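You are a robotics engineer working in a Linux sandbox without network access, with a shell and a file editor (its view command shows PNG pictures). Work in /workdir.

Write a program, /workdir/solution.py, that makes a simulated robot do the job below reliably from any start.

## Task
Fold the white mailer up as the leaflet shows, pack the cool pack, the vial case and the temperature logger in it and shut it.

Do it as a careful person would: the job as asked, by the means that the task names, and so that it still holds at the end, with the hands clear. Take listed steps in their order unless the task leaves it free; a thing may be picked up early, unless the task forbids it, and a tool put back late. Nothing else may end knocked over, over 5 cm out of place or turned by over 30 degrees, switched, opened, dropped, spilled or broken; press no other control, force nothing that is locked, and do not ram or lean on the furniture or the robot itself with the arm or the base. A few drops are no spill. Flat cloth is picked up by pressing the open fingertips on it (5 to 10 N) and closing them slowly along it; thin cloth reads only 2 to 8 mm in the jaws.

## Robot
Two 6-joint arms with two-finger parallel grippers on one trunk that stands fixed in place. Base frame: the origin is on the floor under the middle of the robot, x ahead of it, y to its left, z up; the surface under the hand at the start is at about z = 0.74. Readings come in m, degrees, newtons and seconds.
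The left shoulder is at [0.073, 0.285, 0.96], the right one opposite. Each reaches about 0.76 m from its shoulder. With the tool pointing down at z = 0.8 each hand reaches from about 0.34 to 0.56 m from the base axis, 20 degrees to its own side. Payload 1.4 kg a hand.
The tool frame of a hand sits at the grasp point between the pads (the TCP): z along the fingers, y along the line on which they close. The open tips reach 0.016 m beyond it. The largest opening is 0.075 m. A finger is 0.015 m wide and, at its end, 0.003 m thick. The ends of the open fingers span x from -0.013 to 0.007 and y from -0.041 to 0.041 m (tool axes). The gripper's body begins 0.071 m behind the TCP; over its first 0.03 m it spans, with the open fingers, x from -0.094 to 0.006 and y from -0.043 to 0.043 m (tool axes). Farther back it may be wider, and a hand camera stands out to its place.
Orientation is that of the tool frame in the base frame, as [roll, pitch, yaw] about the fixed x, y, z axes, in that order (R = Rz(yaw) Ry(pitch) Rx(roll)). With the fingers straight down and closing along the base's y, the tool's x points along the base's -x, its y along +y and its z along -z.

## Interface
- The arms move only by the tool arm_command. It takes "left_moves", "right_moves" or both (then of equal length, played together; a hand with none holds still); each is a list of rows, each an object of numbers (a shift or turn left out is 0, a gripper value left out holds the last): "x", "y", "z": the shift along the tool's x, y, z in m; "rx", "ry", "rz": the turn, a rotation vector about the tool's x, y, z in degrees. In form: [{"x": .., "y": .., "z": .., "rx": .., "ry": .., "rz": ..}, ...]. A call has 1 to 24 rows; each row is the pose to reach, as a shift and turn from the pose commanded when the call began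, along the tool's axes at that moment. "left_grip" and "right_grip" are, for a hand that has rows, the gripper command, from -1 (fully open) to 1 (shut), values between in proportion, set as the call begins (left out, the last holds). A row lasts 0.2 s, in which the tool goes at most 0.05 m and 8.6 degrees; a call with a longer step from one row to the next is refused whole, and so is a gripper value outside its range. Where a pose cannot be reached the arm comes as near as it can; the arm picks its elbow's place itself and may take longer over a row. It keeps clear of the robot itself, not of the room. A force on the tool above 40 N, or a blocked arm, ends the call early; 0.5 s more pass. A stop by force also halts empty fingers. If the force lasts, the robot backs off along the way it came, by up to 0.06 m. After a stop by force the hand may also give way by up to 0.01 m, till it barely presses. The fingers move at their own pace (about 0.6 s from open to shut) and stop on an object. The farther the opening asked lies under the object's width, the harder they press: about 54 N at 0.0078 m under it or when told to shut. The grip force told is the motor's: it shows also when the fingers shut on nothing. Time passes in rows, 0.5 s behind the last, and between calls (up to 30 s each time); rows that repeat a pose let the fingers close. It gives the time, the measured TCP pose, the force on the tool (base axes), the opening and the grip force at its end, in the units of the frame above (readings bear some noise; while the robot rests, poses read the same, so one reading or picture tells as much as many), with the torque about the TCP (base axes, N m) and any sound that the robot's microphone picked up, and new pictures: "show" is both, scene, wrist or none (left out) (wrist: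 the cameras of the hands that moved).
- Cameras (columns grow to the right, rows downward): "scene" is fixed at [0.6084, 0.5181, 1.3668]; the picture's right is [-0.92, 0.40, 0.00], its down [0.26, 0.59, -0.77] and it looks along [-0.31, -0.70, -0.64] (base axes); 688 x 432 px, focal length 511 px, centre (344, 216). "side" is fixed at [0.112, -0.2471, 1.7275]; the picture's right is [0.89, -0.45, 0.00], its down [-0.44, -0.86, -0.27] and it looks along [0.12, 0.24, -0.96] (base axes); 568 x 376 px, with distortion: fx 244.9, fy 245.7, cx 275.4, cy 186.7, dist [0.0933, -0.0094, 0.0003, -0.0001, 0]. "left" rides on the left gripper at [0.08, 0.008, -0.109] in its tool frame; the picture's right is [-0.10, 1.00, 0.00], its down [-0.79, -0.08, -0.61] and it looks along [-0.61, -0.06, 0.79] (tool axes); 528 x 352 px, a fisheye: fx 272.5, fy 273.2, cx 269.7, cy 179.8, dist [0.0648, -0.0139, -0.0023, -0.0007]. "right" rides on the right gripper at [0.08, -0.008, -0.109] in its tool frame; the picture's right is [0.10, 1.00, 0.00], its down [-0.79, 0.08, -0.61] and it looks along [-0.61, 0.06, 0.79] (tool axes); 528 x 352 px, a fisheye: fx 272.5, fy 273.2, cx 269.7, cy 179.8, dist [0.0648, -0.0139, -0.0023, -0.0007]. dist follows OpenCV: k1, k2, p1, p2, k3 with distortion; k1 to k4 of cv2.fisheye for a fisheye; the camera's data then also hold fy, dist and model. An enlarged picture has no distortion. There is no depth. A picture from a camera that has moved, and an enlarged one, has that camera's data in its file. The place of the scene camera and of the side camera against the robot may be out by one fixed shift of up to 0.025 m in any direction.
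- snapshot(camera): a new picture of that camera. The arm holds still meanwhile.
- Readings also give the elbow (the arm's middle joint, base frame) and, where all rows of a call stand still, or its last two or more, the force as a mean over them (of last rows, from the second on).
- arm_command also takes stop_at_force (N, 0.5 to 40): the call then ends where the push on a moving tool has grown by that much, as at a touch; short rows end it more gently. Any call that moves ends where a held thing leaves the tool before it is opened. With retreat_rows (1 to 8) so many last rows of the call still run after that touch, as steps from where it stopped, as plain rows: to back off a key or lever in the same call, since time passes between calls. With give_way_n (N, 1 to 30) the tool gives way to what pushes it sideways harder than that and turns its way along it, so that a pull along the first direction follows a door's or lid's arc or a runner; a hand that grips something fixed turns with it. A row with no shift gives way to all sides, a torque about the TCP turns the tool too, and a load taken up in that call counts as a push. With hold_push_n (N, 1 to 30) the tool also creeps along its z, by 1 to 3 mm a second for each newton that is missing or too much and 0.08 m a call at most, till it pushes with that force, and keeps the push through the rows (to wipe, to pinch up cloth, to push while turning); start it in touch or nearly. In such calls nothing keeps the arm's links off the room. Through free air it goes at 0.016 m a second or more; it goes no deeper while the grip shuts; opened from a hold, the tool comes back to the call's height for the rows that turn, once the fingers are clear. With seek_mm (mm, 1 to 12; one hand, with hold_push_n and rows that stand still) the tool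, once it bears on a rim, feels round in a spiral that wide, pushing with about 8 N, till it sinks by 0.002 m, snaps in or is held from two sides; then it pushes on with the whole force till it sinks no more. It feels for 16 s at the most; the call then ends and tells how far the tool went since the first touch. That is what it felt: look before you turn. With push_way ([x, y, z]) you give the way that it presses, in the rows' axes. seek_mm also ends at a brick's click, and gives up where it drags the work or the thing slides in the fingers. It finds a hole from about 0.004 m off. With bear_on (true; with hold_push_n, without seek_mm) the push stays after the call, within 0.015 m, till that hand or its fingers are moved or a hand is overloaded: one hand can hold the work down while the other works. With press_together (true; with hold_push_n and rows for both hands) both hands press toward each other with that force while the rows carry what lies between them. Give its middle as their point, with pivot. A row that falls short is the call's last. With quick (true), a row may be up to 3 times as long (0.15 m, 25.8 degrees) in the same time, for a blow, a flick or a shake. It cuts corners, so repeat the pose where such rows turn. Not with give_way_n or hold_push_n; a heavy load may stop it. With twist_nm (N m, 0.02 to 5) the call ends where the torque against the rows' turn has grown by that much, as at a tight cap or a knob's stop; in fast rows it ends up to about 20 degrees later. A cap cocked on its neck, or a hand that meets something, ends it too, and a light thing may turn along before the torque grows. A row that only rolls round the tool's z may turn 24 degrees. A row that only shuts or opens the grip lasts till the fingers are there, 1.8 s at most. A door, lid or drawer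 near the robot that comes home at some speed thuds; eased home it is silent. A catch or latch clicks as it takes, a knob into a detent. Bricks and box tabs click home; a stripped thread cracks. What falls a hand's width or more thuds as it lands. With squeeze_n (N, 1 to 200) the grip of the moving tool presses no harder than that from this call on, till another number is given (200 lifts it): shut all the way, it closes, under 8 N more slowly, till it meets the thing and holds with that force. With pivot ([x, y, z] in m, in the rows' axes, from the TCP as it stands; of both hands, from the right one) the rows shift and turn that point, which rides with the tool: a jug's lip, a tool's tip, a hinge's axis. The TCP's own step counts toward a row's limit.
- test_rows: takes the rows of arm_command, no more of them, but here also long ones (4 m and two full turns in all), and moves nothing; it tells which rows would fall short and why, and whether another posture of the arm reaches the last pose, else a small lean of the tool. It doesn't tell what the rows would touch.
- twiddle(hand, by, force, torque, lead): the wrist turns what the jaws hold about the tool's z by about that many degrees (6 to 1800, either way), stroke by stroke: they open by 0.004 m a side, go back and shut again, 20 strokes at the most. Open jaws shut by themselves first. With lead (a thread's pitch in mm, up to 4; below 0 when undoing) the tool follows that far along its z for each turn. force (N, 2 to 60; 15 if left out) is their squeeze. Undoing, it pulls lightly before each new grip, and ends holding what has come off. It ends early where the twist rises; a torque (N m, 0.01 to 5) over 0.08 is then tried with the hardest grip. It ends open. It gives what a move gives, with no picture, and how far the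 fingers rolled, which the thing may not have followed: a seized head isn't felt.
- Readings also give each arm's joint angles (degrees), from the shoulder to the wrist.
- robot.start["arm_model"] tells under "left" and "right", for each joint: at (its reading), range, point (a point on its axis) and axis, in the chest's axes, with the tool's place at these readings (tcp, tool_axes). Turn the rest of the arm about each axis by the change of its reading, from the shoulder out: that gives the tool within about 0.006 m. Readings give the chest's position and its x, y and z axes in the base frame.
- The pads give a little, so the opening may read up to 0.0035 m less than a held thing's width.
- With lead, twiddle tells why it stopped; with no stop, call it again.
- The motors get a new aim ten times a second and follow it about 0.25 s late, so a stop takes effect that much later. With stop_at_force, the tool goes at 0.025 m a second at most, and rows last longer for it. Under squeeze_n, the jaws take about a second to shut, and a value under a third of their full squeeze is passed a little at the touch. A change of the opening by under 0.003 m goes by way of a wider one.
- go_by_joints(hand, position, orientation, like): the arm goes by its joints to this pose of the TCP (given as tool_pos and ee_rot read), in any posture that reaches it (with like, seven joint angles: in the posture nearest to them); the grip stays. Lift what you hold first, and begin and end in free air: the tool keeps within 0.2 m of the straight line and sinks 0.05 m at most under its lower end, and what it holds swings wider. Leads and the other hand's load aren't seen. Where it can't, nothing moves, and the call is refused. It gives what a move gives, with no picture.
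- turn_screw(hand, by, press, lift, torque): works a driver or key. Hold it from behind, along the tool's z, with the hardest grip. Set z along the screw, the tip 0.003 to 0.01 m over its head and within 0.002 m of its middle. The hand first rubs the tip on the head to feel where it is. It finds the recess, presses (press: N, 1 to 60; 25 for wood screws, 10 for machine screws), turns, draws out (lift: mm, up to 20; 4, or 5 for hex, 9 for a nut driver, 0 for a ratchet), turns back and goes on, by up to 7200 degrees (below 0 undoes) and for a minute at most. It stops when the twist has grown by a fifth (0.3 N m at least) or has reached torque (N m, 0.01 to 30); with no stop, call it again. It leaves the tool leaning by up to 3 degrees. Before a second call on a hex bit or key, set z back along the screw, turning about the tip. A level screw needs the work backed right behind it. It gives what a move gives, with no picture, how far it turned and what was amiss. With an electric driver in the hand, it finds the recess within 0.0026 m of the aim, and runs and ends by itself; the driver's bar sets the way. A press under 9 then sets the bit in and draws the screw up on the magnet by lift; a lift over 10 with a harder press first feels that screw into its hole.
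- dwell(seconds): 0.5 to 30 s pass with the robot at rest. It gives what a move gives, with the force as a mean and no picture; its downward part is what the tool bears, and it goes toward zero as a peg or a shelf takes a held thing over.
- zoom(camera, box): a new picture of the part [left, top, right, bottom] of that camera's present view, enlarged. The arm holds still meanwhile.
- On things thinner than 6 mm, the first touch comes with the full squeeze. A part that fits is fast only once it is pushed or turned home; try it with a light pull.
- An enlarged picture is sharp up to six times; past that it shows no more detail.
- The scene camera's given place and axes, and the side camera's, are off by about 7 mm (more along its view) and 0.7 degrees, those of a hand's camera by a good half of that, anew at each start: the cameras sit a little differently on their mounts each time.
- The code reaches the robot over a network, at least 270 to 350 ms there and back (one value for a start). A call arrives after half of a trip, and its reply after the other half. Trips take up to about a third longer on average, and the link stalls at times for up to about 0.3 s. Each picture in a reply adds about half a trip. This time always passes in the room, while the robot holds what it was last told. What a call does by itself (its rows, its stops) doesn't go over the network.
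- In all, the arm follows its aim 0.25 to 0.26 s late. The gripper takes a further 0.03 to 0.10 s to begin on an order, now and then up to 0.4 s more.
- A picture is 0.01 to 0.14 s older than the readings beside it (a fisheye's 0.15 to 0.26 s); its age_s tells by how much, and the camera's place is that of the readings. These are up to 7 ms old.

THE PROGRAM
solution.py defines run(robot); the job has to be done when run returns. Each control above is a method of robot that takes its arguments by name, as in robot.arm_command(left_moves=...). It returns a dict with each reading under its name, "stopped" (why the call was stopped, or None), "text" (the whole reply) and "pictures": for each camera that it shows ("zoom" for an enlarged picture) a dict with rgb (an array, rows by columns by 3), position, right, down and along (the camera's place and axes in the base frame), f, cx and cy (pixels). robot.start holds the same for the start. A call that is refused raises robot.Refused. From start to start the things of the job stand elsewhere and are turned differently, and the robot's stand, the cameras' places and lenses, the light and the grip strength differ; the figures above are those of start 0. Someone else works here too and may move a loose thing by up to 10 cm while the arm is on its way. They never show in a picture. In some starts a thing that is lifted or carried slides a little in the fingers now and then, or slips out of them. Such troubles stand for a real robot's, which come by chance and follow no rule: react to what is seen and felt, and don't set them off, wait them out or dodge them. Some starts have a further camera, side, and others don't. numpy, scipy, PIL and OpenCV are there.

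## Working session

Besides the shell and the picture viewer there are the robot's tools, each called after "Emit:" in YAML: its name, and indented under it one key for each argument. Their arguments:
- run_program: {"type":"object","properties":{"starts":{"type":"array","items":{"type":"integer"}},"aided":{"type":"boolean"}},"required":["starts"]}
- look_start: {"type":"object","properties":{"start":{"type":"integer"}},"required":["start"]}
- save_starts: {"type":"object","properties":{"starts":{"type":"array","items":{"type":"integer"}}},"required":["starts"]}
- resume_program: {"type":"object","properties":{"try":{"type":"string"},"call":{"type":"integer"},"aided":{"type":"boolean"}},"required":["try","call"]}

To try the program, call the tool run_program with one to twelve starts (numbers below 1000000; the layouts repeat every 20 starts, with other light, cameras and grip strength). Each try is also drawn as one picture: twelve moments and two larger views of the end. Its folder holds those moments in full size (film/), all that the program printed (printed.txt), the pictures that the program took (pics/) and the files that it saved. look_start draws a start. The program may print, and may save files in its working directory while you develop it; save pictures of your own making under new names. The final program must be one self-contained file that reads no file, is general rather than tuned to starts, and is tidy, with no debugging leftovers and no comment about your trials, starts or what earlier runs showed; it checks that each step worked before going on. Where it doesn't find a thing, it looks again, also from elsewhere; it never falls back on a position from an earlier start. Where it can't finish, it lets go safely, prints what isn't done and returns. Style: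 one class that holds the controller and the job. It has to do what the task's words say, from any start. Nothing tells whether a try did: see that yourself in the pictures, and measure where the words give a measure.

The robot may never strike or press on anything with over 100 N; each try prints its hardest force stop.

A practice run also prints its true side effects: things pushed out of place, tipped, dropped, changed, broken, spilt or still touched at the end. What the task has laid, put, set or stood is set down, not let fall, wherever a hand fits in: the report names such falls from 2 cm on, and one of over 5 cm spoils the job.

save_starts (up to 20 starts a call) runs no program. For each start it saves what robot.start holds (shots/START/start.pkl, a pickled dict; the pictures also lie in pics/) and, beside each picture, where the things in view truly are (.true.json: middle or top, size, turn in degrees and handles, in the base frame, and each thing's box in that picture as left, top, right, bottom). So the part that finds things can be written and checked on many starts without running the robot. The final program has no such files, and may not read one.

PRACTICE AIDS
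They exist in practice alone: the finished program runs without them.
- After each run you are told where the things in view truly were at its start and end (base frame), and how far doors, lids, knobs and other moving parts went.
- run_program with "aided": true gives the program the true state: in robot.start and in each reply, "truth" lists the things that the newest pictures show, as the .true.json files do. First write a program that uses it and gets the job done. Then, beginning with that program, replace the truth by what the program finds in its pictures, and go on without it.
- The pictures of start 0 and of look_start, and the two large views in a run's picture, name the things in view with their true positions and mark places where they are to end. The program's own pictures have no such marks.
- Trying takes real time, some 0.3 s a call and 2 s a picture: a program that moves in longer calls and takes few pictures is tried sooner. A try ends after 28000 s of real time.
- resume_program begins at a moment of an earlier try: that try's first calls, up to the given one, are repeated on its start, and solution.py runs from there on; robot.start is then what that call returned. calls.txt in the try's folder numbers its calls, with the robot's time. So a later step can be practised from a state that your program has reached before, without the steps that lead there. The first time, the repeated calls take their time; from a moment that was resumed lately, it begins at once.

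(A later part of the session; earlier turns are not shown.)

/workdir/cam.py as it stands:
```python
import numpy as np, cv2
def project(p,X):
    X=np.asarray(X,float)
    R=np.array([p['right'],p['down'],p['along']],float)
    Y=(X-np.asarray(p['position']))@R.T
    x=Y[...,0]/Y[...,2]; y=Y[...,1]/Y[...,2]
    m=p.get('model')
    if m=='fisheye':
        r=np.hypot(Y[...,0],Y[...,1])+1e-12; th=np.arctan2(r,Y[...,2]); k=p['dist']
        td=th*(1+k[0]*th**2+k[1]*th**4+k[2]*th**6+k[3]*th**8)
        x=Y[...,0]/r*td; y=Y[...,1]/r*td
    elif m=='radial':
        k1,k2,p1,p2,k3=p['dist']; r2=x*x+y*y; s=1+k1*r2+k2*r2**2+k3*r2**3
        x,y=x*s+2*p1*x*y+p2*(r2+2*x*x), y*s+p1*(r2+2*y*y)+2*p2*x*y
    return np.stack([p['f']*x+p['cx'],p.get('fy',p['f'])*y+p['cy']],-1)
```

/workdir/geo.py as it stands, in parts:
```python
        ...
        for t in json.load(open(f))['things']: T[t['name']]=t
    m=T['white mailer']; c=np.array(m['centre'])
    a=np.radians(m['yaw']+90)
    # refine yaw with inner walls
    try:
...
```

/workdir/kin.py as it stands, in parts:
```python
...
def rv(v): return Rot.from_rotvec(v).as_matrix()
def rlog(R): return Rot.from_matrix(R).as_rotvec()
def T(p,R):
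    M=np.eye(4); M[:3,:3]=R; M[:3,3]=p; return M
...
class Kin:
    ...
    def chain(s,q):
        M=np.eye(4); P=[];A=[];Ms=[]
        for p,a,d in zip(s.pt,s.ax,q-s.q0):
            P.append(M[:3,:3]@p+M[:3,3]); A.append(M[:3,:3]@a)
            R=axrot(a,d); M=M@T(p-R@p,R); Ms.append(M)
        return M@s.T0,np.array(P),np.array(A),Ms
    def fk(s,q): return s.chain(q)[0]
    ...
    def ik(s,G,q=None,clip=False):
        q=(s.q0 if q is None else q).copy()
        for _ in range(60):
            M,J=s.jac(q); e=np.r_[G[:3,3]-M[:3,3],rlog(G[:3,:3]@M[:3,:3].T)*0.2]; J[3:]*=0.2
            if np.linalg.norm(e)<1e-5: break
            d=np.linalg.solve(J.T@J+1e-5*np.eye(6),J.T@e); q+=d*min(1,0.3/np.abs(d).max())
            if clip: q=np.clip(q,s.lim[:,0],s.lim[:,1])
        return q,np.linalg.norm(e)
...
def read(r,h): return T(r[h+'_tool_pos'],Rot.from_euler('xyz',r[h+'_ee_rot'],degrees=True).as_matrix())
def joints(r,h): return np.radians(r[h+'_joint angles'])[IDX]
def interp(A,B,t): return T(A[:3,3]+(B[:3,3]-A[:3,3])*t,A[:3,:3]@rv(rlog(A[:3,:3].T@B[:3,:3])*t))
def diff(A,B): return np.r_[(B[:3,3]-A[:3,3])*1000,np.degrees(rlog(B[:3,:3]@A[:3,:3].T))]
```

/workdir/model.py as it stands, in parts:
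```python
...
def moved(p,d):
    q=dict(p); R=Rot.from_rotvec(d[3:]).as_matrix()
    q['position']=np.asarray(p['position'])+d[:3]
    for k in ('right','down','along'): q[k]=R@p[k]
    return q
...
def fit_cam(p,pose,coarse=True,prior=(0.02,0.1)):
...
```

View /workdir/v/a.png

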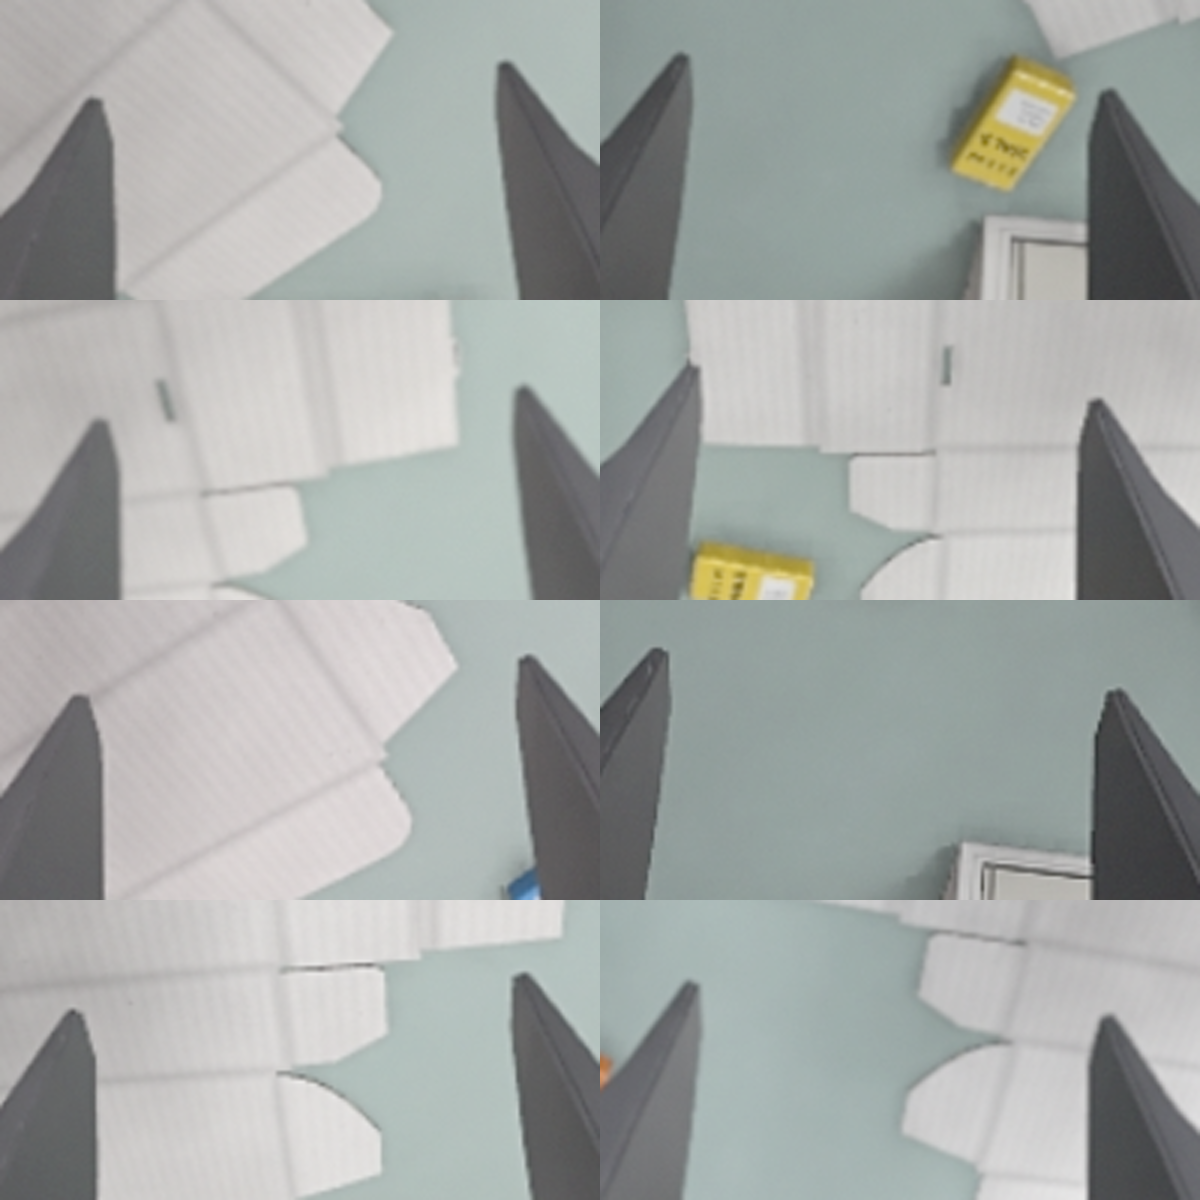

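```bash
cd /workdir; cat >> model.py <<'E'
def rays(p,q):
    q=np.asarray(q,float); x=(q[...,0]-p['cx'])/p['f']; y=(q[...,1]-p['cy'])/p.get('fy',p['f'])
    m=p.get('model')
    if m=='fisheye':
        td=np.hypot(x,y)+1e-12; th=td.copy(); k=p['dist']
        for _ in range(12): th=td/(1+k[0]*th**2+k[1]*th**4+k[2]*th**6+k[3]*th**8)
        v=np.stack([x/td*np.sin(th),y/td*np.sin(th),np.cos(th)],-1)
    else:
        v=np.stack([x,y,0*x+1],-1); v/=np.linalg.norm(v,axis=-1,keepdims=True)
    return v
def find_tip(p,guess):
    x0,y0=int(guess[0])-32,int(guess[1])-25
    g=cv2.resize(p['rgb'][y0:y0+60,x0:x0+64,1].astype(np.float32),None,fx=4,fy=4,interpolation=cv2.INTER_CUBIC)
    lo=np.percentile(g[-40:],15); hi=np.percentile(g[:60],30)
    for _ in range(2):
        m=cv2.morphologyEx((g<(lo+hi)/2).astype(np.uint8),cv2.MORPH_OPEN,cv2.getStructuringElement(2,(9,9)))
        n,lab=cv2.connectedComponents(m); k=np.bincount(lab[-1],minlength=2)[1:].argmax()+1
        ys,xs=np.nonzero(lab==k); top=ys.min(); x=xs[ys<top+10].mean()
        hi=np.median(g[max(0,top-20):max(1,top-8),int(x)-8:int(x)+8]); lo=np.median(g[top+10:top+24,int(x)-4:int(x)+4])
    return np.array([x0+(x+0.5)/4-0.5,y0+top/4-0.5])
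E
cat > t5.py <<'E'
import pickle
from model import *
from kin import *
np.set_printoptions(precision=1,suppress=True,linewidth=200)
def camT(p): return T(p['position'],Rot.from_matrix(np.array([p['right'],p['down'],p['along']]).T).as_matrix())
A=[];CC={'left':[],'right':[]}
for i in range(20):
  d=pickle.load(open(f'shots/{i}/start.pkl','rb'))
  for h in ('left','right'):
    p=d['pictures'][h]; M=read(d,h); C=np.linalg.inv(M)@camT(p); w=0.075
    CC[h].append(np.r_[C[:3,3]*1000,np.degrees(rlog(C[:3,:3]))])
    Pt=np.array([[0.005,-w/2-0.0015,0.016],[0.005,w/2+0.0015,0.016]])
    try:
        q=[find_tip(p,g) for g in project(p,Pt@M[:3,:3].T+M[:3,3])]
    except Exception as e: print(i,h,e); continue
    v=rays(p,np.array(q))@C[:3,:3].T
    J=np.vstack([np.eye(3)-np.outer(a,a) for a in v]); b=np.concatenate([(np.eye(3)-np.outer(a,a))@x for a,x in zip(v,Pt)])
    c=np.linalg.lstsq(J,b,rcond=None)[0]
    print(i,h,(c-C[:3,3])*1000,C[:3,:3].T@(c-C[:3,3])*1000,'%.2f'%(np.linalg.norm(J@c-b)*1000),d[h+'_gripper_width']); A.append(c-C[:3,3])
print(np.mean(A,0)*1000,np.std(A,0)*1000)
np.set_printoptions(precision=2)
for h in CC: print(np.mean(CC[h],0),np.std(CC[h],0))
E
python3 t5.py
```

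```text
0 left [ 0.5  0.7 -4.6] [ 0.7  2.4 -3.9] 0.09 0.0746
0 right [-3.7  1.3 -1.6] [1.  4.  1.1] 0.03 0.0751
1 left [ 2.7 -2.4  1.5] [-2.7 -2.8 -0.3] 0.17 0.0749
1 right [ 4.   0.  -8.4] [ 0.4  2.  -9.1] 0.01 0.0749
2 left [-5.9 -1.1  5.8] [-0.5  1.2  8.2] 0.20 0.0749
2 right [-8.   2.3  6.8] [ 1.6  2.3 10.4] 0.26 0.0749
3 left [-0.9  4.7  4.2] [ 4.8 -2.2  3.6] 0.08 0.0752
3 right [ 5.7 -2.9 -6.1] [-2.3 -1.  -8.5] 0.28 0.0748
4 left [1.1 0.4 5.8] [ 0.3 -4.4  3.9] 0.37 0.0752
4 right [-16.1   7.9  13.4] [ 6.3  5.1 20.9] 4.76 0.0748
5 left [-1.3  0.1  3. ] [ 0.3 -0.8  3.2] 0.09 0.0749
5 right [-1.6  2.9 -1.8] [ 2.8  2.6 -0.3] 0.11 0.0748
6 left [ 6.1 -5.2 -2.1] [-5.8 -3.1 -5.1] 0.02 0.0749
6 right [-14.    1.5  10.2] [ 0.1  4.9 16.7] 0.63 0.0747
7 left [1.6 1.1 0.3] [ 0.9 -1.5 -0.8] 0.08 0.075
7 right [-4.6 -1.6  6.7] [-2.  -0.6  8. ] 0.12 0.0747
8 left [-0.9  3.9 -4.1] [ 4.   2.9 -2.9] 0.27 0.0751
8 right [-9.8  2.1  7.3] [ 1.1  3.5 11.9] 0.45 0.0753
9 left [-4.3  0.2  7.9] [ 0.6 -1.5  8.9] 0.15 0.0752
9 right [ 2.6 -0.4 -1.9] [-0.2 -1.  -3.1] 0.13 0.0752
10 left [-1.4  0.9  0.3] [1.  0.8 1. ] 0.03 0.0749
10 right [-3.5  2.3  0.5] [2.  2.6 2.6] 0.50 0.0752
11 left [-5.6 -5.   6.2] [-4.5  1.   8.6] 0.02 0.0751
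11 right [-3.4  1.7  4. ] [1.3 0.4 5.3] 0.12 0.075
12 left [ 1.9 -1.9  0.5] [-2.1 -1.7 -0.7] 0.14 0.075
12 right [ 3.6  3.1 -4.2] [ 3.4 -0.1 -5.3] 0.30 0.0751
13 left [-6.1 -4.2  6.9] [-3.6  0.9  9.4] 0.20 0.0749
13 right [-6.5  5.4  7.2] [ 4.7  1.1 10. ] 1.97 0.075
14 left [ 0.4 -0.9  0.2] [-1.  -0.4 -0. ] 0.34 0.0748
14 right [ 4.4  5.4 -7.5] [ 5.8  1.6 -8.3] 0.25 0.0752
15 left [-2.8 -1.9  3.2] [-1.6  0.4  4.3] 0.02 0.0751
15 right [-10.    6.8  22.3] [ 5.7 -5.2 24.2] 5.30 0.075
16 left [-7.6  0.9  7.6] [ 1.7  1.3 10.6] 0.19 0.0749
16 right [-0.2  0.1 -6.5] [ 0.1  4.1 -5. ] 0.28 0.075
17 left [ 3.9  1.2 -9.3] [ 0.8  2.5 -9.8] 0.20 0.0748
17 right [-1.3  1.  -1. ] [0.9 1.7 0. ] 0.51 0.0749
18 left [-2.9  2.9  1.2] [3.1 1.4 2.5] 0.09 0.0751
18 right [-6.8  0.4 -3.9] [-0.3  7.8  1.1] 0.37 0.075
19 left [-1.9 -1.2 -1.3] [-1.   2.4  0.2] 0.37 0.0749
19 right [-4.9 -2.6 -1.6] [-3.1  4.7  1.5] 0.10 0.0748
[-2.4  0.7  1.7] [5.  2.9 6.3]
[  80.28    8.   -109.71  -28.44  -31.37   91.76] [0.58 0.49 0.57 0.07 0.08 0.06]
[  80.28   -7.52 -108.9   -30.55  -27.71   81.08] [0.58 0.65 0.29 0.07 0.07 0.05]
```

```bash
cd /workdir; cat > calib.py <<'E'
import numpy as np
from kin import *
from model import *
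from scipy.optimize import least_squares
def camT(p): return T(p['position'],Rot.from_matrix(np.array([p['right'],p['down'],p['along']]).T).as_matrix())
MOUNT={'left':T([0.0803,0.008,-0.1095],rv(np.radians([-28.44,-31.37,91.76]))),'right':T([0.0803,-0.0078,-0.109],rv(np.radians([-30.55,-27.71,81.08])))}
def tips(w): return np.array([[0.0055,-w/2-0.0015,0.015],[0.0055,w/2+0.0015,0.015]])
class Arm:
    def __init__(s,m,h):
        s.K=Kin(m); s.h=h; s.x=np.zeros(18)
    def mount(s): return MOUNT[s.h]@T(s.x[12:15],rv(s.x[15:18]))
    def sag(s,q):
        M,P,A,_=s.K.chain(q); c=M[:3,:3]@[-0.04,0,-0.11]+M[:3,3]
        t=np.array([A[j]@np.cross(c-P[j],[0,0,-1.]) for j in range(6)])
        return t*[0,0.012,0.012,0.085,0.06,0]
    def true(s,q): return T(s.x[6:9],rv(s.x[9:12]))@s.K.fk(q+s.x[:6]+s.sag(q))
    def solve(s,G,q):
        q1,e=s.K.ik(np.linalg.inv(T(s.x[6:9],rv(s.x[9:12])))@G,q+s.x[:6])
        return q1-s.x[:6]-s.sag(q1-s.x[:6]),e
PRIOR=np.r_[[0.01]*3,[0.04]*3,[0.003]*3,[0.006]*3,0.003,0.003,0.006,[0.007]*3]
def fit_arm(arm,obs,tipobs):
    def f(x):
        arm.x=x; out=[x/PRIOR]; Cm=arm.mount()
        for q,o,L in obs:
            C=arm.true(q)@Cm
            out.append(L@np.r_[C[:3,3]-o[:3,3],rlog(C[:3,:3]@o[:3,:3].T)])
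        for w,v in tipobs:
            Y=(tips(w)-Cm[:3,3])@Cm[:3,:3]; Y/=np.linalg.norm(Y,axis=1)[:,None]
            out.append((Y-v).ravel()/0.001)
        return np.concatenate(out)
    r=least_squares(f,arm.x,x_scale=PRIOR); arm.x=r.x
    return r.cost
def whiten(C): return np.linalg.inv(np.linalg.cholesky(C*0.2+np.diag([0.8e-3**2]*3+[0.003**2]*3)))
E
cat > t6.py <<'E'
import pickle
from calib import *
np.set_printoptions(precision=1,suppress=True,linewidth=200)
st=pickle.load(open('shots/9/start.pkl','rb'))
res=pickle.load(open('cal9.pkl','rb')); X={}
for h in ('left','right'):
    a=Arm(st['arm_model'][h],h); D=[r for r in res if r[0]==h]
    obs=[(joints(r[1],h),camT(moved(r[2],r[3])),whiten(r[5])) for r in D]
    Q=[]
    for r in D:
        p=r[2]; M=read(r[1],h)
        try: Q.append([find_tip(p,g) for g in project(p,tips(0.075)@M[:3,:3].T+M[:3,3])])
        except Exception: pass
    Q=np.array(Q); print(np.median(Q,0).ravel(),np.percentile(Q,75,0).ravel()-np.percentile(Q,25,0).ravel())
    v=rays(p,np.median(Q,0))
    for n,t in ((6,[(0.075,v)]),(24,[]),(24,[(0.075,v)])):
        c=fit_arm(a,obs[:n],t); x=a.x
        E=np.array([diff(o@np.linalg.inv(a.mount()),a.true(q)) for q,o,L in obs])
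        print(h,n,'%.1f'%c,np.sqrt((E**2).mean(0)),np.degrees(x[:6]),x[6:9]*1000,np.degrees(x[9:12]),x[12:15]*1000,np.degrees(x[15:]))
    X[h]=a.x
pickle.dump(X,open('x9.pkl','wb'))
E
python3 t6.py
```

```text
[193.9 156.  344.  143.8] [0.1 0.  0.1 0. ]
left 6 11.2 [0.9 0.8 0.8 0.2 0.2 0.2] [-0.1  0.2 -0.2 -2.  -0.3 -4.2] [-1.2 -0.1 -0.1] [ 0.2 -0.5  0.1] [ 0.2 -1.5  6.8] [-0.1  0.1 -0.1]
left 24 54.7 [0.8 0.6 0.8 0.2 0.2 0.2] [-0.   0.2 -0.4 -2.  -0.2 -3.9] [-1.2 -0.6 -0.2] [ 0.1 -0.5  0.1] [ 0.5 -1.4  6.3] [ 0.1 -0.1  0. ]
left 24 56.8 [0.9 0.7 0.7 0.2 0.2 0.2] [-0.   0.2 -0.4 -1.9 -0.2 -4. ] [-1.  -0.6 -0.5] [ 0.1 -0.5  0.1] [ 0.5 -1.3  6.6] [ 0.  -0.1 -0.1]
[199.6 146.5 339.1 157.8] [0.1 0.  0.2 0.3]
right 6 20.5 [0.8 1.5 0.8 0.2 0.2 0.3] [ 0.4 -0.3 -0.1  0.3  2.9  1.6] [ 1.6  0.  -2.2] [-0.1 -0.2  0.2] [-1.  -0.9 -4.5] [0.1 0.4 0.3]
right 24 60.4 [0.7 1.2 0.9 0.2 0.2 0.2] [ 0.3 -0.4  0.1  0.3  2.9  1.6] [ 4.7 -0.9 -1.9] [-0.2 -0.3  0.4] [-1.1 -2.1 -5. ] [0.1 0.3 0.4]
right 24 67.0 [0.8 1.4 0.8 0.2 0.2 0.2] [ 0.3 -0.4  0.1  0.3  2.9  1.7] [ 4.7 -0.3 -2.7] [-0.1 -0.4  0.4] [-1.1 -1.1 -4.9] [0.  0.4 0.3]
numpy/_core/fromnumeric.py:3860: RuntimeWarning: Mean of empty slice.
  return _methods._mean(a, axis=axis, dtype=dtype,
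numpy/_core/_methods.py:144: RuntimeWarning: invalid value encountered in divide
  ret = ret.dtype.type(ret / rcount)
```

```bash
cd /workdir; cat > dev.py <<'E'
import numpy as np, cv2, pickle, json, sys
from calib import *
np.set_printoptions(precision=1,suppress=True,linewidth=200)
H=('left','right')
TIP=np.array([-1,0,16.])
SHORT={'front wall':'F','back wall':'B','lid':'lid','tuck flap':'tuck'}
for s_ in ('left','right'):
    for n,k in (('front ear','fe'),('back ear','be'),('outer wall','o'),('wall top','t'),('inner wall','i'),('lid wing','w')): SHORT[s_+' '+n]=s_[0].upper()+k
class Dev:
    def __init__(s,robot,start=9,state=None):
        s.robot=robot; s.r=robot.start; s.out=open('log.txt','w'); s.n=0; s.ims=[]
        st=pickle.load(open(f'/workdir/shots/{start}/start.pkl','rb')); s.sc=st['pictures']['scene']
        X=pickle.load(open(f'/workdir/x{start}.pkl','rb'))
        s.arm={h:Arm(st['arm_model'][h],h) for h in H}
        for h in H: s.arm[h].x=X[h]
        s.q={h:joints(s.r,h) for h in H}
        x,y,a=json.load(open('/workdir/poses.json'))[str(start)]
        s.F=T([x,y,0.74],rz(np.degrees(a))); s.sc=moved(s.sc,fit_cam(s.sc,(x,y,a))[0])
        s.ang={}
        if state: s.q,s.F=pickle.load(open(state,'rb'))
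    def log(s,*a): print(*a,file=s.out,flush=True)
    def P(s,p,R,at=TIP):
        R=s.F[:3,:3]@R
        return T(s.F[:3,:3]@np.array(p)/1000+s.F[:3,3]-R@np.array(at)/1000,R)
    def aim(s,h): return s.arm[h].true(s.q[h])
    def now(s,h): return s.arm[h].true(joints(s.r,h))
    def where(s,h,at=TIP):
        M=np.linalg.inv(s.F)@s.now(h); return M[:3,3]*1000+M[:3,:3]@at
    def go(s,step=0.03,turn=7,hold=0,**kw):
        tg={h:kw.pop(h) for h in H if h in kw}
        tg={h:(v if isinstance(v,list) else [v]) for h,v in tg.items()}
        path={h:[] for h in tg}; cur={h:s.aim(h) for h in tg}
        for k in range(max(map(len,tg.values()))):
            nx={h:v[min(k,len(v)-1)] for h,v in tg.items()}
            n=1
            for h in tg:
                d=diff(cur[h],nx[h]); n=max(n,int(np.ceil(np.linalg.norm(d[:3])/1000/step)),int(np.ceil(np.linalg.norm(d[3:])/turn)))
            for h in tg: path[h]+=[interp(cur[h],nx[h],(i+1)/n) for i in range(n)]
            cur=nx
        Q={}
        for h in tg:
            path[h]+=[cur[h]]*hold; q=s.q[h]; Q[h]=[]; a=s.arm[h]
            for G in path[h]:
                q,e=a.solve(G,q)
                if e>1e-3 or np.any(q<a.K.lim[:,0]) or np.any(q>a.K.lim[:,1]):
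                    s.log('LIMIT',h,np.degrees(q),e); q=np.clip(q,a.K.lim[:,0]+0.01,a.K.lim[:,1]-0.01)
                Q[h].append(q)
        N=len(Q[h])
        for i in range(0,N,24):
            a={}
            for h in tg:
                K=s.arm[h].K; A=np.linalg.inv(K.fk(s.q[h])); a[h+'_moves']=[]
                for q in Q[h][i:i+24]:
                    D=A@K.fk(q); a[h+'_moves'].append(dict(zip(('x','y','z','rx','ry','rz'),map(float,np.r_[D[:3,3],np.degrees(rlog(D[:3,:3]))]))))
            s.r=s.robot.arm_command(**a,**kw); s.n+=1
            for h in tg: s.q[h]=Q[h][i:i+24][-1]
            extra=[k+': '+str(v) for k,v in s.r.items() if not (k in('t','text','stopped','truth','pictures') or k.startswith(('left_','right_','chest')) or 'allow a turn' in k)]
            if extra: s.log('  NOTE',extra)
            if s.r['stopped'] or any('reach' in e for e in extra):
                s.log('  STOP',s.r['stopped'])
                for h in tg: s.q[h]=joints(s.r,h)
                break
        return s.r
    def to(s,h,G,n=2,**kw):
        s.go(**{h:G},hold=1,**kw)
        for _ in range(n):
            E=G@np.linalg.inv(s.now(h))
            if np.linalg.norm(diff(G,s.now(h))[:3])<0.7: break
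            A=s.aim(h); A[:3,3]+=(G[:3,3]-s.now(h)[:3,3])*0.8; s.go(**{h:A},hold=1)
    def grip(s,**g):
        s.go(**{h:s.aim(h) for h in g},hold=2,**{h+'_grip':float(np.clip(1-2*w/75,-1,1)) for h,w in g.items()})
    def angles(s,r=None):
        out={}
        for t in (r or s.r).get('truth',[]):
            if 'now' in t: out[SHORT[t['name'][13:]]]=t['now']
            elif t['name']=='white mailer':
                c=np.linalg.inv(s.F)@np.r_[t['centre'],1]; out['pos']=[round(c[0]*1000),round(c[1]*1000),round(c[2]*1000),round(t['yaw']+90-np.degrees(np.arctan2(s.F[1,0],s.F[0,0]))),t['tilt']]
        s.ang=out
        return ' '.join(f'{k}={v}' for k,v in sorted(out.items()) if k=='pos' or abs(v)>0.5)
    def show(s,name,hands=H,at=TIP):
        s.log(s.n,name,'|',*[f'{h[0]} {s.where(h,at)} e{diff(s.aim(h),s.now(h))[:3]} f{np.array(s.r[h+"_wrist_force"])}' for h in hands],'|',s.angles())
    def pic(s,name,c=(30,0,30),size=130,cam='scene'):
        if cam=='scene':
            q=project(s.sc,(s.F@np.r_[np.array(c)/1000,1])[:3]); w=size; hh=size*0.628
            r=s.robot.zoom(camera='scene',box=[float(max(0,q[0]-w)),float(max(0,q[1]-hh)),float(q[0]+w),float(q[1]+hh)]); im=r['pictures']['zoom']['rgb']
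        else:
            r=s.robot.snapshot(camera=cam); im=cv2.resize(r['pictures'][cam]['rgb'],(688,432))
        s.n+=1
        im=np.clip((im[:,:,::-1]/255.)**0.8*255,0,255).astype(np.uint8).copy()
        cv2.putText(im,name,(5,25),0,0.8,(0,0,255),2); s.ims.append(im)
        s.log(s.n,'PIC',name,s.angles(r))
        s.sheet()
    def sheet(s):
        for j in range(0,len(s.ims),12):
            I=s.ims[j:j+12]; k=2 if len(I)<=4 else 3
            I=[cv2.resize(i,(1380//k,866//k),interpolation=cv2.INTER_AREA) for i in I]
            while len(I)%k: I.append(0*I[0])
            cv2.imwrite('sheet%d.jpg'%(j//12),np.vstack([np.hstack(I[i:i+k]) for i in range(0,len(I),k)]))
    def save(s): pickle.dump((s.q,s.F),open('state.pkl','wb')); s.log('calls',s.n)
E
cat > solution.py <<'E'
import sys; sys.path.insert(0,'/workdir')
from dev import *
def run(robot):
    d=Dev(robot)
    RL=rx(-25)@rz(-30)@DOWN
    RR=rx(20)@rz(90)@DOWN
    RR=ori([0,0.35,-1],[0,-1,0])
    d.go(left=d.P([20,60,120],RL),right=d.P([-120,-70,120],RR),left_grip=1,right_grip=1)
    d.to('left',d.P([20,60,12],RL)); d.show('above')
    for w in (6,3,0,-3,-6,-10,-15):
        d.go(left=d.P([20,60,w],RL),hold=2); d.show('press %d'%w,['left'])
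    d.to('right',d.P([-122,-50,10],RR)); d.show('above')
    for w in (5,2,0,-2,-4):
        d.go(right=d.P([-122,-50,w],RR),hold=2); d.show('down %d'%w,['right'])
    d.pic('down',(-110,-50,10),50)
    for u in (-116,-112,-108,-104,-100):
        d.go(right=d.P([u,-50,-3],RR),hold=1); d.show('push %d'%u,['right'])
    d.pic('pushed',(-110,-50,10),50)
    for u,w in ((-100,2),(-100,6),(-99,10),(-97,16),(-93,24),(-85,32),(-75,38),(-65,40),(-55,40)):
        d.go(right=d.P([u,-50,w],RR),hold=1); d.show('lift %d %d'%(u,w),['right'])
        if w in (10,32): d.pic('lift',(-110,-50,10),70)
    d.pic('up')
    d.go(right=d.P([-110,-50,50],RR),hold=1); d.show('release',['right'])
    d.pic('released')
    d.save()
E
cat > last.sh <<'E'
#!/bin/bash
D=$(ls -d /workdir/runs/* | sort -V | tail -1); echo $D; cat $D/log.txt | cut -c1-230; for f in $D/sheet*.jpg; do cp $f /workdir/v/; done; tail -n 8 $D/printed.txt
E
chmod +x last.sh
```

```text
(no output)
```

Emit:
run_program:
  starts: [9]
  aided: true

```text
start 9: the program ran to its end; ended at 52 s after 39 calls; force stops 0; side effects: sm box is still touched; picture: runs/006_start9/film.png
truly, at the start (base frame, m): white mailer middle [0.355, 0.002, 0.741], turned -94.0 degrees; cool pack middle [0.512, 0.362, 0.748], turned 169.0 degrees; white mailer inside top [0.359, 0.002, 0.743], turned -94.0 degrees; vial case middle [0.294, -0.297, 0.749], turned 171.0 degrees; temperature logger middle [0.497, -0.34, 0.748], turned 153.0 degrees; white mailer left front ear middle [0.284, 0.12, 0.741], turned to -0.0 degrees (shut 90.0, open 0.0); white mailer left outer wall middle [0.364, 0.125, 0.741], turned to -0.0 degrees (shut 90.0, open 0.0); white mailer left wall top middle [0.367, 0.157, 0.741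], turned to -0.0 degrees (shut 90.0, open 0.0); white mailer left inner wall middle [0.369, 0.189, 0.741], turned to -0.0 degrees (shut 90.0, open 0.0); white mailer front wall middle [0.275, 0.008, 0.741], turned to 0.0 degrees (shut 90.0, open 0.0); white mailer right wall top middle [0.344, -0.153, 0.741], turned to -0.0 degrees (shut 90.0, open 0.0); white mailer right inner wall middle [0.342, -0.185, 0.741], turned to -0.0 degrees (shut 90.0, open 0.0); white mailer right outer wall middle [0.346, -0.121, 0.741], turned to -0.0 degrees (shut 90.0, open 0.0); white mailer right front ear middle [0.268, -0.104, 0.741], turned to -0.0 degrees (shut 90.0, open 0.0); white mailer left back ear middle [0.443, 0.108, 0.741], turned to 0.0 degrees (shut 90.0, open 0.0); white mailer right back ear middle [0.427, -0.116, 0.741], turned to 0.0 degrees (shut 90.0, open 0.0)
truly, at the end (base frame, m): white mailer middle [0.357, 0.001, 0.741], turned -93.0 degrees; cool pack middle [0.512, 0.362, 0.748], turned 169.0 degrees; white mailer inside top [0.361, 0.001, 0.743], turned -93.0 degrees; vial case middle [0.294, -0.297, 0.749], turned 171.0 degrees; temperature logger middle [0.497, -0.34, 0.748], turned 153.0 degrees; white mailer left outer wall middle [0.364, 0.124, 0.742], turned to 0.0 degrees (shut 90.0, open 0.0); white mailer left back ear middle [0.443, 0.108, 0.741], turned to 0.0 degrees (shut 90.0, open 0.0); white mailer front wall middle [0.276, 0.005, 0.742], turned to 0.6 degrees (shut 90.0, open 0.0); white mailer right front ear middle [0.271, -0.107, 0.742], turned to 0.0 degrees (shut 90.0, open 0.0); white mailer back wall middle [0.438, -0.004, 0.741], turned to 0.0 degrees (shut 90.0, open 0.0); white mailer left wall top middle [0.366, 0.156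, 0.742], turned to -0.0 degrees (shut 90.0, open 0.0); white mailer left front ear middle [0.284, 0.118, 0.742], turned to 0.0 degrees (shut 90.0, open 0.0); white mailer left inner wall middle [0.368, 0.188, 0.742], turned to -0.0 degrees (shut 90.0, open 0.0); white mailer right outer wall middle [0.35, -0.122, 0.741], turned to -0.0 degrees (shut 90.0, open 0.0); white mailer left lid wing middle [0.523, 0.095, 0.741], turned to 0.0 degrees (shut 90.0, open 0.0); white mailer lid middle [0.517, -0.009, 0.742], turned to -0.0 degrees (shut 90.0, open 0.0)
truly, parts that move: white mailer left front ear turns from 90 (shut) to 0 (open) degrees: -0 at the start, -0 to -0 on the way, 0 at the end; white mailer left outer wall turns from 90 (shut) to 0 (open) degrees: -0 at the start, -0 to -0 on the way, 0 at the end; white mailer left wall top turns from 90 (shut) to 0 (open) degrees: -0 at the start, -0 to -0 on the way, -0 at the end; white mailer left inner wall turns from 90 (shut) to 0 (open) degrees: -0 at the start, -0 to -0 on the way, -0 at the end; white mailer front wall turns from 90 (shut) to 0 (open) degrees: 0 at the start, 0 to 0.6 on the way, 0.6 at the end; white mailer right wall top turns from 90 (shut) to 0 (open) degrees: -0 at the start, -0 to -0 on the way, -0 at the end; white mailer right inner wall turns from 90 (shut) to 0 (open) degrees: -0 at the start, -0 to -0 on the way, -0 at the end; white mailer right outer wall turns from 90 (shut) to 0 (open) degrees: -0 at the start, -0 to -0 on the way, -0 at the end
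```

```bash
/workdir/last.sh
```

```text
/workdir/runs/006_start9
3 above | l [20.5 59.6 12.1] e[ 0.6 -0.7  2.3] f[-0.1 -0.3  0.2] r [-117.9  -69.2  122.1] e[2.1 0.6 2.1] f[ 0.2 -0.1  0.8] | pos=[0, 0, 1, 0, 0]
4 press 6 | l [20.4 59.7  8.7] e[ 0.4 -0.4  2.8] f[0.5 0.  0.4] | pos=[0, 0, 1, 0, 0]
5 press 3 | l [19.9 59.9  5.7] e[-0.2 -0.1  2.8] f[-0.6  0.4  0.5] | pos=[0, 0, 1, 0, 0]
6 press 0 | l [20.2 60.5  5.7] e[0.2 0.4 5.8] f[-0.3  0.5  1.4] | pos=[0, 0, 1, 0, 0]
7 press -3 | l [19.3 60.2  4.7] e[-0.7  0.2  7.8] f[-1.5  0.8  4.9] | pos=[0, 0, 1, 0, 0]
8 press -6 | l [19.3 60.   5.1] e[-0.7  0.  11.1] f[-1.1  1.2  5.3] | pos=[0, 0, 1, 0, 0]
9 press -10 | l [18.6 59.1  4.5] e[-1.4 -0.7 14.4] f[-1.8  0.9  6.9] | pos=[0, 0, 1, 0, 0]
10 press -15 | l [18.6 58.9  4.2] e[-1.3 -0.8 19.1] f[-2.6  2.4  8.9] | pos=[0, 0, 1, 0, 0]
13 above | l [19.1 58.4  4.6] e[-0.9 -1.3 19.5] f[-1.5  2.3  8.7] r [-122.4  -50.9    9.2] e[-0.2 -1.6 -0.5] f[-0.8 -1.   0. ] | pos=[0, 0, 1, 0, 0]
14 down 5 | r [-121.8  -50.5    5.3] e[ 0.2 -0.5  0.3] f[ 0.3 -0.4 -0.2] | pos=[0, 0, 1, 0, 0]
15 down 2 | r [-122.1  -48.9    3.2] e[-0.   1.1  1.2] f[ 1.1 -0.2  2.2] | pos=[0, 0, 1, 0, 0]
16 down 0 | r [-122.1  -48.9    3.2] e[-0.   1.1  3.2] f[ 0.  -0.6  4.6] | pos=[0, 0, 1, 0, 0]
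17 down -2 | r [-122.1  -48.9    3.2] e[-0.   1.1  5.2] f[ 0.8 -2.8  6.4] | pos=[0, 0, 1, 0, 0]
18 down -4 | r [-121.9  -48.5    3.3] e[0.2 1.4 7.2] f[-1.6 -1.5  9.2] | pos=[0, 0, 1, 0, 0]
19 PIC down pos=[0, 0, 1, 0, 0]
20 push -116 | r [-120.6  -49.8    3. ] e[-4.4  0.5  6. ] f[-2.7 -1.4  6.9] | pos=[0, 0, 1, 0, 0]
21 push -112 | r [-120.1  -50.7    2.6] e[-7.7 -0.1  5.6] f[-2.3 -2.8  6.3] | pos=[0, 0, 1, 0, 0]
22 push -108 | r [-119.1  -50.     3.1] e[-10.5   0.8   6.1] f[-4.3 -1.3  7.9] | pos=[0, 0, 1, 0, 0]
23 push -104 | r [-119.3  -50.4    2.6] e[-14.4   0.7   5.6] f[-3.7 -1.4  7.7] | pos=[0, 0, 1, 0, 0]
24 push -100 | r [-119.2  -50.5    2.8] e[-18.    0.9   5.8] f[-5.   0.   7.2] | pos=[0, 0, 1, 0, 0]
25 PIC pushed pos=[0, 0, 1, 0, 0]
26 lift -100 2 | r [-117.7  -50.8    3. ] e[-16.6   0.5   1. ] f[-3.7 -0.9  2.4] | pos=[0, 0, 1, 0, 0]
27 lift -100 6 | r [-110.9  -52.3    3.8] e[-10.3  -1.5  -2.1] f[-2.3 -0.7  0.5] | pos=[1, -1, 1, 0, 0]
28 lift -99 10 | r [-109.6  -53.9    5.5] e[-10.2  -3.   -4.4] f[-1.6  0.2 -0.5] | F=0.6 pos=[2, -1, 1, 0, 0]
29 PIC lift F=0.6 pos=[2, -1, 1, 0, 0]
30 lift -97 16 | r [-100.8  -50.1   13.6] e[-3.5  0.3 -2.4] f[-0.1 -0.9 -0.4] | F=0.6 pos=[2, -1, 1, 1, 0]
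31 lift -93 24 | r [-95.7 -49.6  21.7] e[-2.5  0.6 -2.3] f[ 0.2  0.  -1. ] | F=0.6 pos=[2, -1, 1, 1, 0]
32 lift -85 32 | r [-87.6 -50.6  29.3] e[-2.5 -0.3 -2.7] f[-0.1 -0.5 -0.2] | F=0.6 pos=[2, -1, 1, 1, 0]
33 PIC lift F=0.6 pos=[2, -1, 1, 1, 0]
34 lift -75 38 | r [-76.3 -51.8  36.8] e[-1.3 -1.6 -1.2] f[ 0.2  2.  -0.7] | F=0.6 pos=[2, -1, 1, 1, 0]
35 lift -65 40 | r [-65.6 -49.2  41.6] e[-0.6  0.8  1.5] f[-0.4 -0.8  1. ] | F=0.6 pos=[2, -1, 1, 1, 0]
36 lift -55 40 | r [-55.8 -50.3  40.2] e[-0.8 -0.2  0.3] f[-1.  -1.2 -0.6] | F=0.6 pos=[2, -1, 1, 1, 0]
37 PIC up F=0.6 pos=[2, -1, 1, 1, 0]
38 release | r [-111.7  -50.7   49.5] e[-1.7 -0.6 -0.5] f[ 1.3  1.  -1.1] | F=0.6 pos=[2, -1, 1, 1, 0]
39 PIC released F=0.6 pos=[2, -1, 1, 1, 0]
calls 39
```

View /workdir/v/sheet0.jpg

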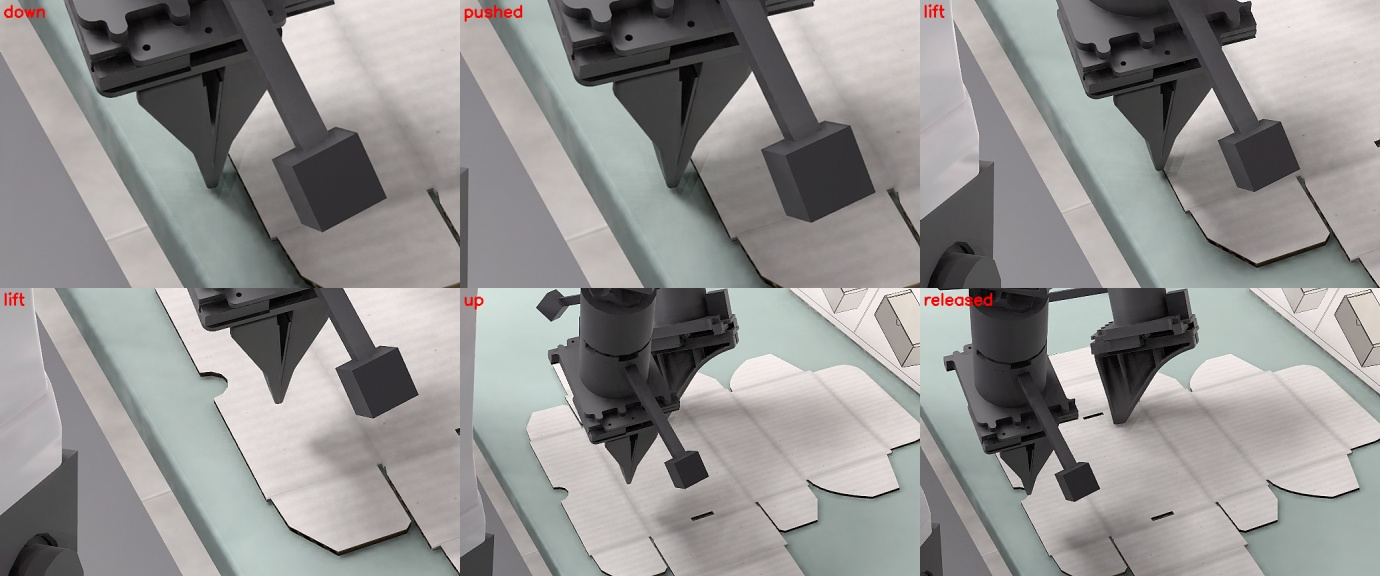

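```bash
cd /workdir; cat > solution.py <<'E'
import sys; sys.path.insert(0,'/workdir')
from dev import *
def run(robot):
    d=Dev(robot)
    RL=ori([0,0,-1],[-1,0,0]); RL=ry(15)@RL
    t=np.radians(25)
    RR=ori([np.sin(t),0,-np.cos(t)],[0,-1,0])
    s=-np.sign(RR[0,1]); at=np.array([-1,s*15,16])
    d.go(left=d.P([30,20,120],RL),right=d.P([-120,-30,120],RR,at),left_grip=-1,right_grip=1-2*30/75)
    d.to('left',d.P([30,20,12],RL)); d.show('above')
    d.go(left=d.P([30,20,-12],RL),hold=2); d.show('press',['left'])
    d.to('right',d.P([-116,-30,8],RR,at)); d.show('above',['right'],at)
    for w in (2,0,-1):
        d.go(right=d.P([-116,-30,w],RR,at),hold=2); d.show('down %d'%w,['right'],at)
    d.pic('down',(-110,-30,10),50)
    for u in (-108,-100,-92,-85):
        d.go(right=d.P([u,-30,-1],RR,at),hold=1); d.show('push %d'%u,['right'],at)
    d.pic('pushed',(-110,-30,10),50)
    for u,w in ((-85,3),(-85,7),(-85,12),(-85,18),(-85,24),(-80,30),(-70,32),(-60,32),(-52,32)):
        d.go(right=d.P([u,-30,w],RR,at),hold=1); d.show('lift %d %d'%(u,w),['right'],at)
        if w in (12,30): d.pic('lift',(-110,-30,10),70)
    d.pic('up')
    d.go(right=d.P([-110,-30,32],RR,at),hold=1); d.show('release',['right'],at)
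    d.pic('released')
    d.save()
E
```

```text
(no output)
```

Emit:
run_program:
  starts: [9]
  aided: true

```text
start 9: the program ran to its end; ended at 39 s after 31 calls; force stops 0; side effects: none; picture: runs/007_start9/film.png
truly, at the start (base frame, m): white mailer middle [0.355, 0.002, 0.741], turned -94.0 degrees; cool pack middle [0.512, 0.362, 0.748], turned 169.0 degrees; white mailer inside top [0.359, 0.002, 0.743], turned -94.0 degrees; vial case middle [0.294, -0.297, 0.749], turned 171.0 degrees; temperature logger middle [0.497, -0.34, 0.748], turned 153.0 degrees; white mailer left front ear middle [0.284, 0.12, 0.741], turned to -0.0 degrees (shut 90.0, open 0.0); white mailer left outer wall middle [0.364, 0.125, 0.741], turned to -0.0 degrees (shut 90.0, open 0.0); white mailer left wall top middle [0.367, 0.157, 0.741], turned to -0.0 degrees (shut 90.0, open 0.0); white mailer left inner wall middle [0.369, 0.189, 0.741], turned to -0.0 degrees (shut 90.0, open 0.0); white mailer front wall middle [0.275, 0.008, 0.741], turned to 0.0 degrees (shut 90.0, open 0.0); white mailer right wall top middle [0.344, -0.153, 0.741], turned to -0.0 degrees (shut 90.0, open 0.0); white mailer right inner wall middle [0.342, -0.185, 0.741], turned to -0.0 degrees (shut 90.0, open 0.0); white mailer right outer wall middle [0.346, -0.121, 0.741], turned to -0.0 degrees (shut 90.0, open 0.0); white mailer right front ear middle [0.268, -0.104, 0.741], turned to -0.0 degrees (shut 90.0, open 0.0); white mailer left back ear middle [0.443, 0.108, 0.741], turned to 0.0 degrees (shut 90.0, open 0.0); white mailer right back ear middle [0.427, -0.116, 0.741], turned to 0.0 degrees (shut 90.0, open 0.0)
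truly, at the end (base frame, m): white mailer middle [0.377, 0.002, 0.742], turned -93.0 degrees; cool pack middle [0.512, 0.362, 0.748], turned 169.0 degrees; white mailer inside top [0.381, 0.001, 0.743], turned -93.0 degrees; vial case middle [0.294, -0.297, 0.749], turned 171.0 degrees; temperature logger middle [0.497, -0.34, 0.748], turned 153.0 degrees; white mailer front wall middle [0.297, 0.005, 0.742], turned to -0.0 degrees (shut 90.0, open 0.0); white mailer right front ear middle [0.292, -0.107, 0.742], turned to 0.0 degrees (shut 90.0, open 0.0); white mailer left outer wall middle [0.383, 0.124, 0.742], turned to 0.0 degrees (shut 90.0, open 0.0); white mailer back wall middle [0.458, -0.002, 0.742], turned to -0.0 degrees (shut 90.0, open 0.0); white mailer left front ear middle [0.303, 0.118, 0.742], turned to 0.0 degrees (shut 90.0, open 0.0); white mailer left back ear middle [0.462, 0.11, 0.742], turned to 0.0 degrees (shut 90.0, open 0.0); white mailer right outer wall middle [0.371, -0.121, 0.742], turned to -0.0 degrees (shut 90.0, open 0.0); white mailer left wall top middle [0.384, 0.157, 0.742], turned to -0.0 degrees (shut 90.0, open 0.0); white mailer right wall top middle [0.37, -0.154, 0.742], turned to 0.0 degrees (shut 90.0, open 0.0); white mailer left inner wall middle [0.386, 0.189, 0.742], turned to -0.0 degrees (shut 90.0, open 0.0); white mailer lid middle [0.537, -0.006, 0.742], turned to 0.0 degrees (shut 90.0, open 0.0)
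truly, parts that move: white mailer left front ear turns from 90 (shut) to 0 (open) degrees: -0 at the start, -0 to -0 on the way, 0 at the end; white mailer left outer wall turns from 90 (shut) to 0 (open) degrees: -0 at the start, -0 to -0 on the way, 0 at the end; white mailer left wall top turns from 90 (shut) to 0 (open) degrees: -0 at the start, -0 to -0 on the way, -0 at the end; white mailer left inner wall turns from 90 (shut) to 0 (open) degrees: -0 at the start, -0 to -0 on the way, -0 at the end; white mailer front wall turns from 90 (shut) to 0 (open) degrees: 0 at the start, 0 to 0 on the way, -0 at the end; white mailer right wall top turns from 90 (shut) to 0 (open) degrees: -0 at the start, -0 to -0 on the way, 0 at the end; white mailer right inner wall turns from 90 (shut) to 0 (open) degrees: -0 at the start, -0 to -0 on the way, 0 at the end; white mailer right outer wall turns from 90 (shut) to 0 (open) degrees: -0 at the start, -0 to -0 on the way, -0 at the end
```

```bash
/workdir/last.sh
```

```text
/workdir/runs/007_start9
LIMIT left [33.4 54.  48.7 89.2 84.3 32.5] 5.7403014649840526e-08
LIMIT left [33.5 59.9 39.3 93.8 83.7 32.5] 2.949685857653063e-07
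LIMIT left [ 33.7  69.6  22.2 102.4  83.1  32.6] 2.297249350354927e-06
LIMIT left [ 33.9  70.9  22.1 102.3  82.5  32.6] 0.011262368205287462
  NOTE ['right hand out of reach, approached as far as the arm can: row 9 (row 9: the arm would meet the other arm; short by 0.011 m and 6.0 degrees)']
  STOP None
  NOTE ['left hand out of reach, approached as far as the arm can: row 2 (row 2: the arm would meet the other arm; short by 0.003 m and 0.0 degrees)']
  STOP None
  NOTE ['left hand out of reach, approached as far as the arm can: row 1 (row 1: the arm would meet the other arm; short by 0.023 m and 0.0 degrees)']
  STOP None
  NOTE ['left hand out of reach, approached as far as the arm can: row 1 (row 1: the arm would meet the other arm; short by 0.023 m and 0.0 degrees)']
  STOP None
4 above | l [14.3 38.  96.1] e[0. 0. 0.] f[-1.4  1.1  0.3] r [-83.7 -77.8 164.2] e[0. 0. 0.] f[0.8 0.2 0.1] | pos=[0, 0, 1, 0, 0]
  NOTE ['left hand out of reach, approached as far as the arm can: row 1 (row 1: the arm would meet the other arm; short by 0.027 m and 1.0 degrees)']
  STOP None
5 press | l [14.3 38.  96.1] e[0. 0. 0.] f[-1.3  1.1 -0.2] | pos=[0, 0, 1, 0, 0]
8 above | r [-116.2  -30.6    6.5] e[ 1.1 -1.5 -4. ] f[-0.9  0.4 -0.3] | pos=[0, 0, 1, 0, 0]
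9 down 2 | r [-116.   -30.6    2.4] e[ 0.  -0.5  0.3] f[-0.1 -0.1  2.2] | pos=[0, 0, 1, 0, 0]
10 down 0 | r [-115.8  -30.7    2.5] e[ 0.2 -0.6  2.5] f[-0.8 -0.6  3.3] | pos=[0, 0, 1, 0, 0]
11 down -1 | r [-115.1  -30.5    2.5] e[ 0.8 -0.5  3.5] f[-1.   0.4  3.8] | pos=[0, 0, 1, 0, 0]
12 PIC down pos=[0, 0, 1, 0, 0]
13 push -108 | r [-114.   -31.2    2.3] e[-5.9 -0.3  3.3] f[-3.1  2.3  3.9] | pos=[0, 0, 1, 0, 0]
14 push -100 | r [-113.   -31.3    2.3] e[-12.4   0.2   3.1] f[-6.   1.2  9.6] | pos=[0, 0, 1, 0, 0]
15 push -92 | r [-112.7  -31.8    1.7] e[-19.5   0.3   2.3] f[-9.2 -2.6 10.9] | pos=[0, 0, 1, 0, 0]
16 push -85 | r [-96.7 -28.4   2.2] e[-10.8   2.6   3. ] f[-2.  -0.9  2.5] | pos=[14, 1, 2, 1, 0]
17 PIC pushed pos=[19, 1, 2, 1, 0]
18 lift -85 3 | r [-90.2 -27.8   2.2] e[-4.7  2.5 -0.9] f[-1.5  1.4  3.4] | pos=[19, 1, 2, 1, 0]
19 lift -85 7 | r [-88.1 -29.6   2.9] e[-2.7  0.7 -4.2] f[ 0.3  0.5 -0.2] | pos=[22, 2, 2, 1, 0]
20 lift -85 12 | r [-88.7 -32.3   4.8] e[-3.5 -1.7 -7.3] f[-0.2  0.8 -0.8] | pos=[22, 2, 2, 1, 0]
21 PIC lift pos=[22, 2, 2, 1, 0]
22 lift -85 18 | r [-88.1 -33.1  11.5] e[-3.  -2.5 -6.6] f[-0.4  0.2 -0.7] | pos=[22, 2, 2, 1, 0]
23 lift -85 24 | r [-88.3 -33.5  17.2] e[-3.2 -2.9 -6.9] f[-0.2 -0.3 -0.3] | pos=[22, 2, 2, 1, 0]
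24 lift -80 30 | r [-83.  -32.3  24.1] e[-2.8 -1.8 -5.9] f[-0.6 -0.7 -0.7] | pos=[22, 2, 2, 1, 0]
25 PIC lift pos=[22, 2, 2, 1, 0]
26 lift -70 32 | r [-71.3 -32.1  27.6] e[-1.3 -1.8 -4.5] f[-0.7  0.3  0.3] | pos=[22, 2, 2, 1, 0]
27 lift -60 32 | r [-61.7 -33.9  29.4] e[-1.9 -3.4 -2.6] f[-0.2 -1.1  0.2] | pos=[22, 2, 2, 1, 0]
28 lift -52 32 | r [-52.4 -33.3  31.1] e[-0.6 -3.  -0.9] f[-0.4  1.  -1. ] | pos=[22, 2, 2, 1, 0]
29 PIC up pos=[22, 2, 2, 1, 0]
30 release | r [-108.3  -32.4   26.7] e[ 1.6 -2.3 -5.3] f[ 0.9 -1.1 -0.7] | pos=[22, 2, 2, 1, 0]
31 PIC released pos=[22, 2, 2, 1, 0]
calls 31
```

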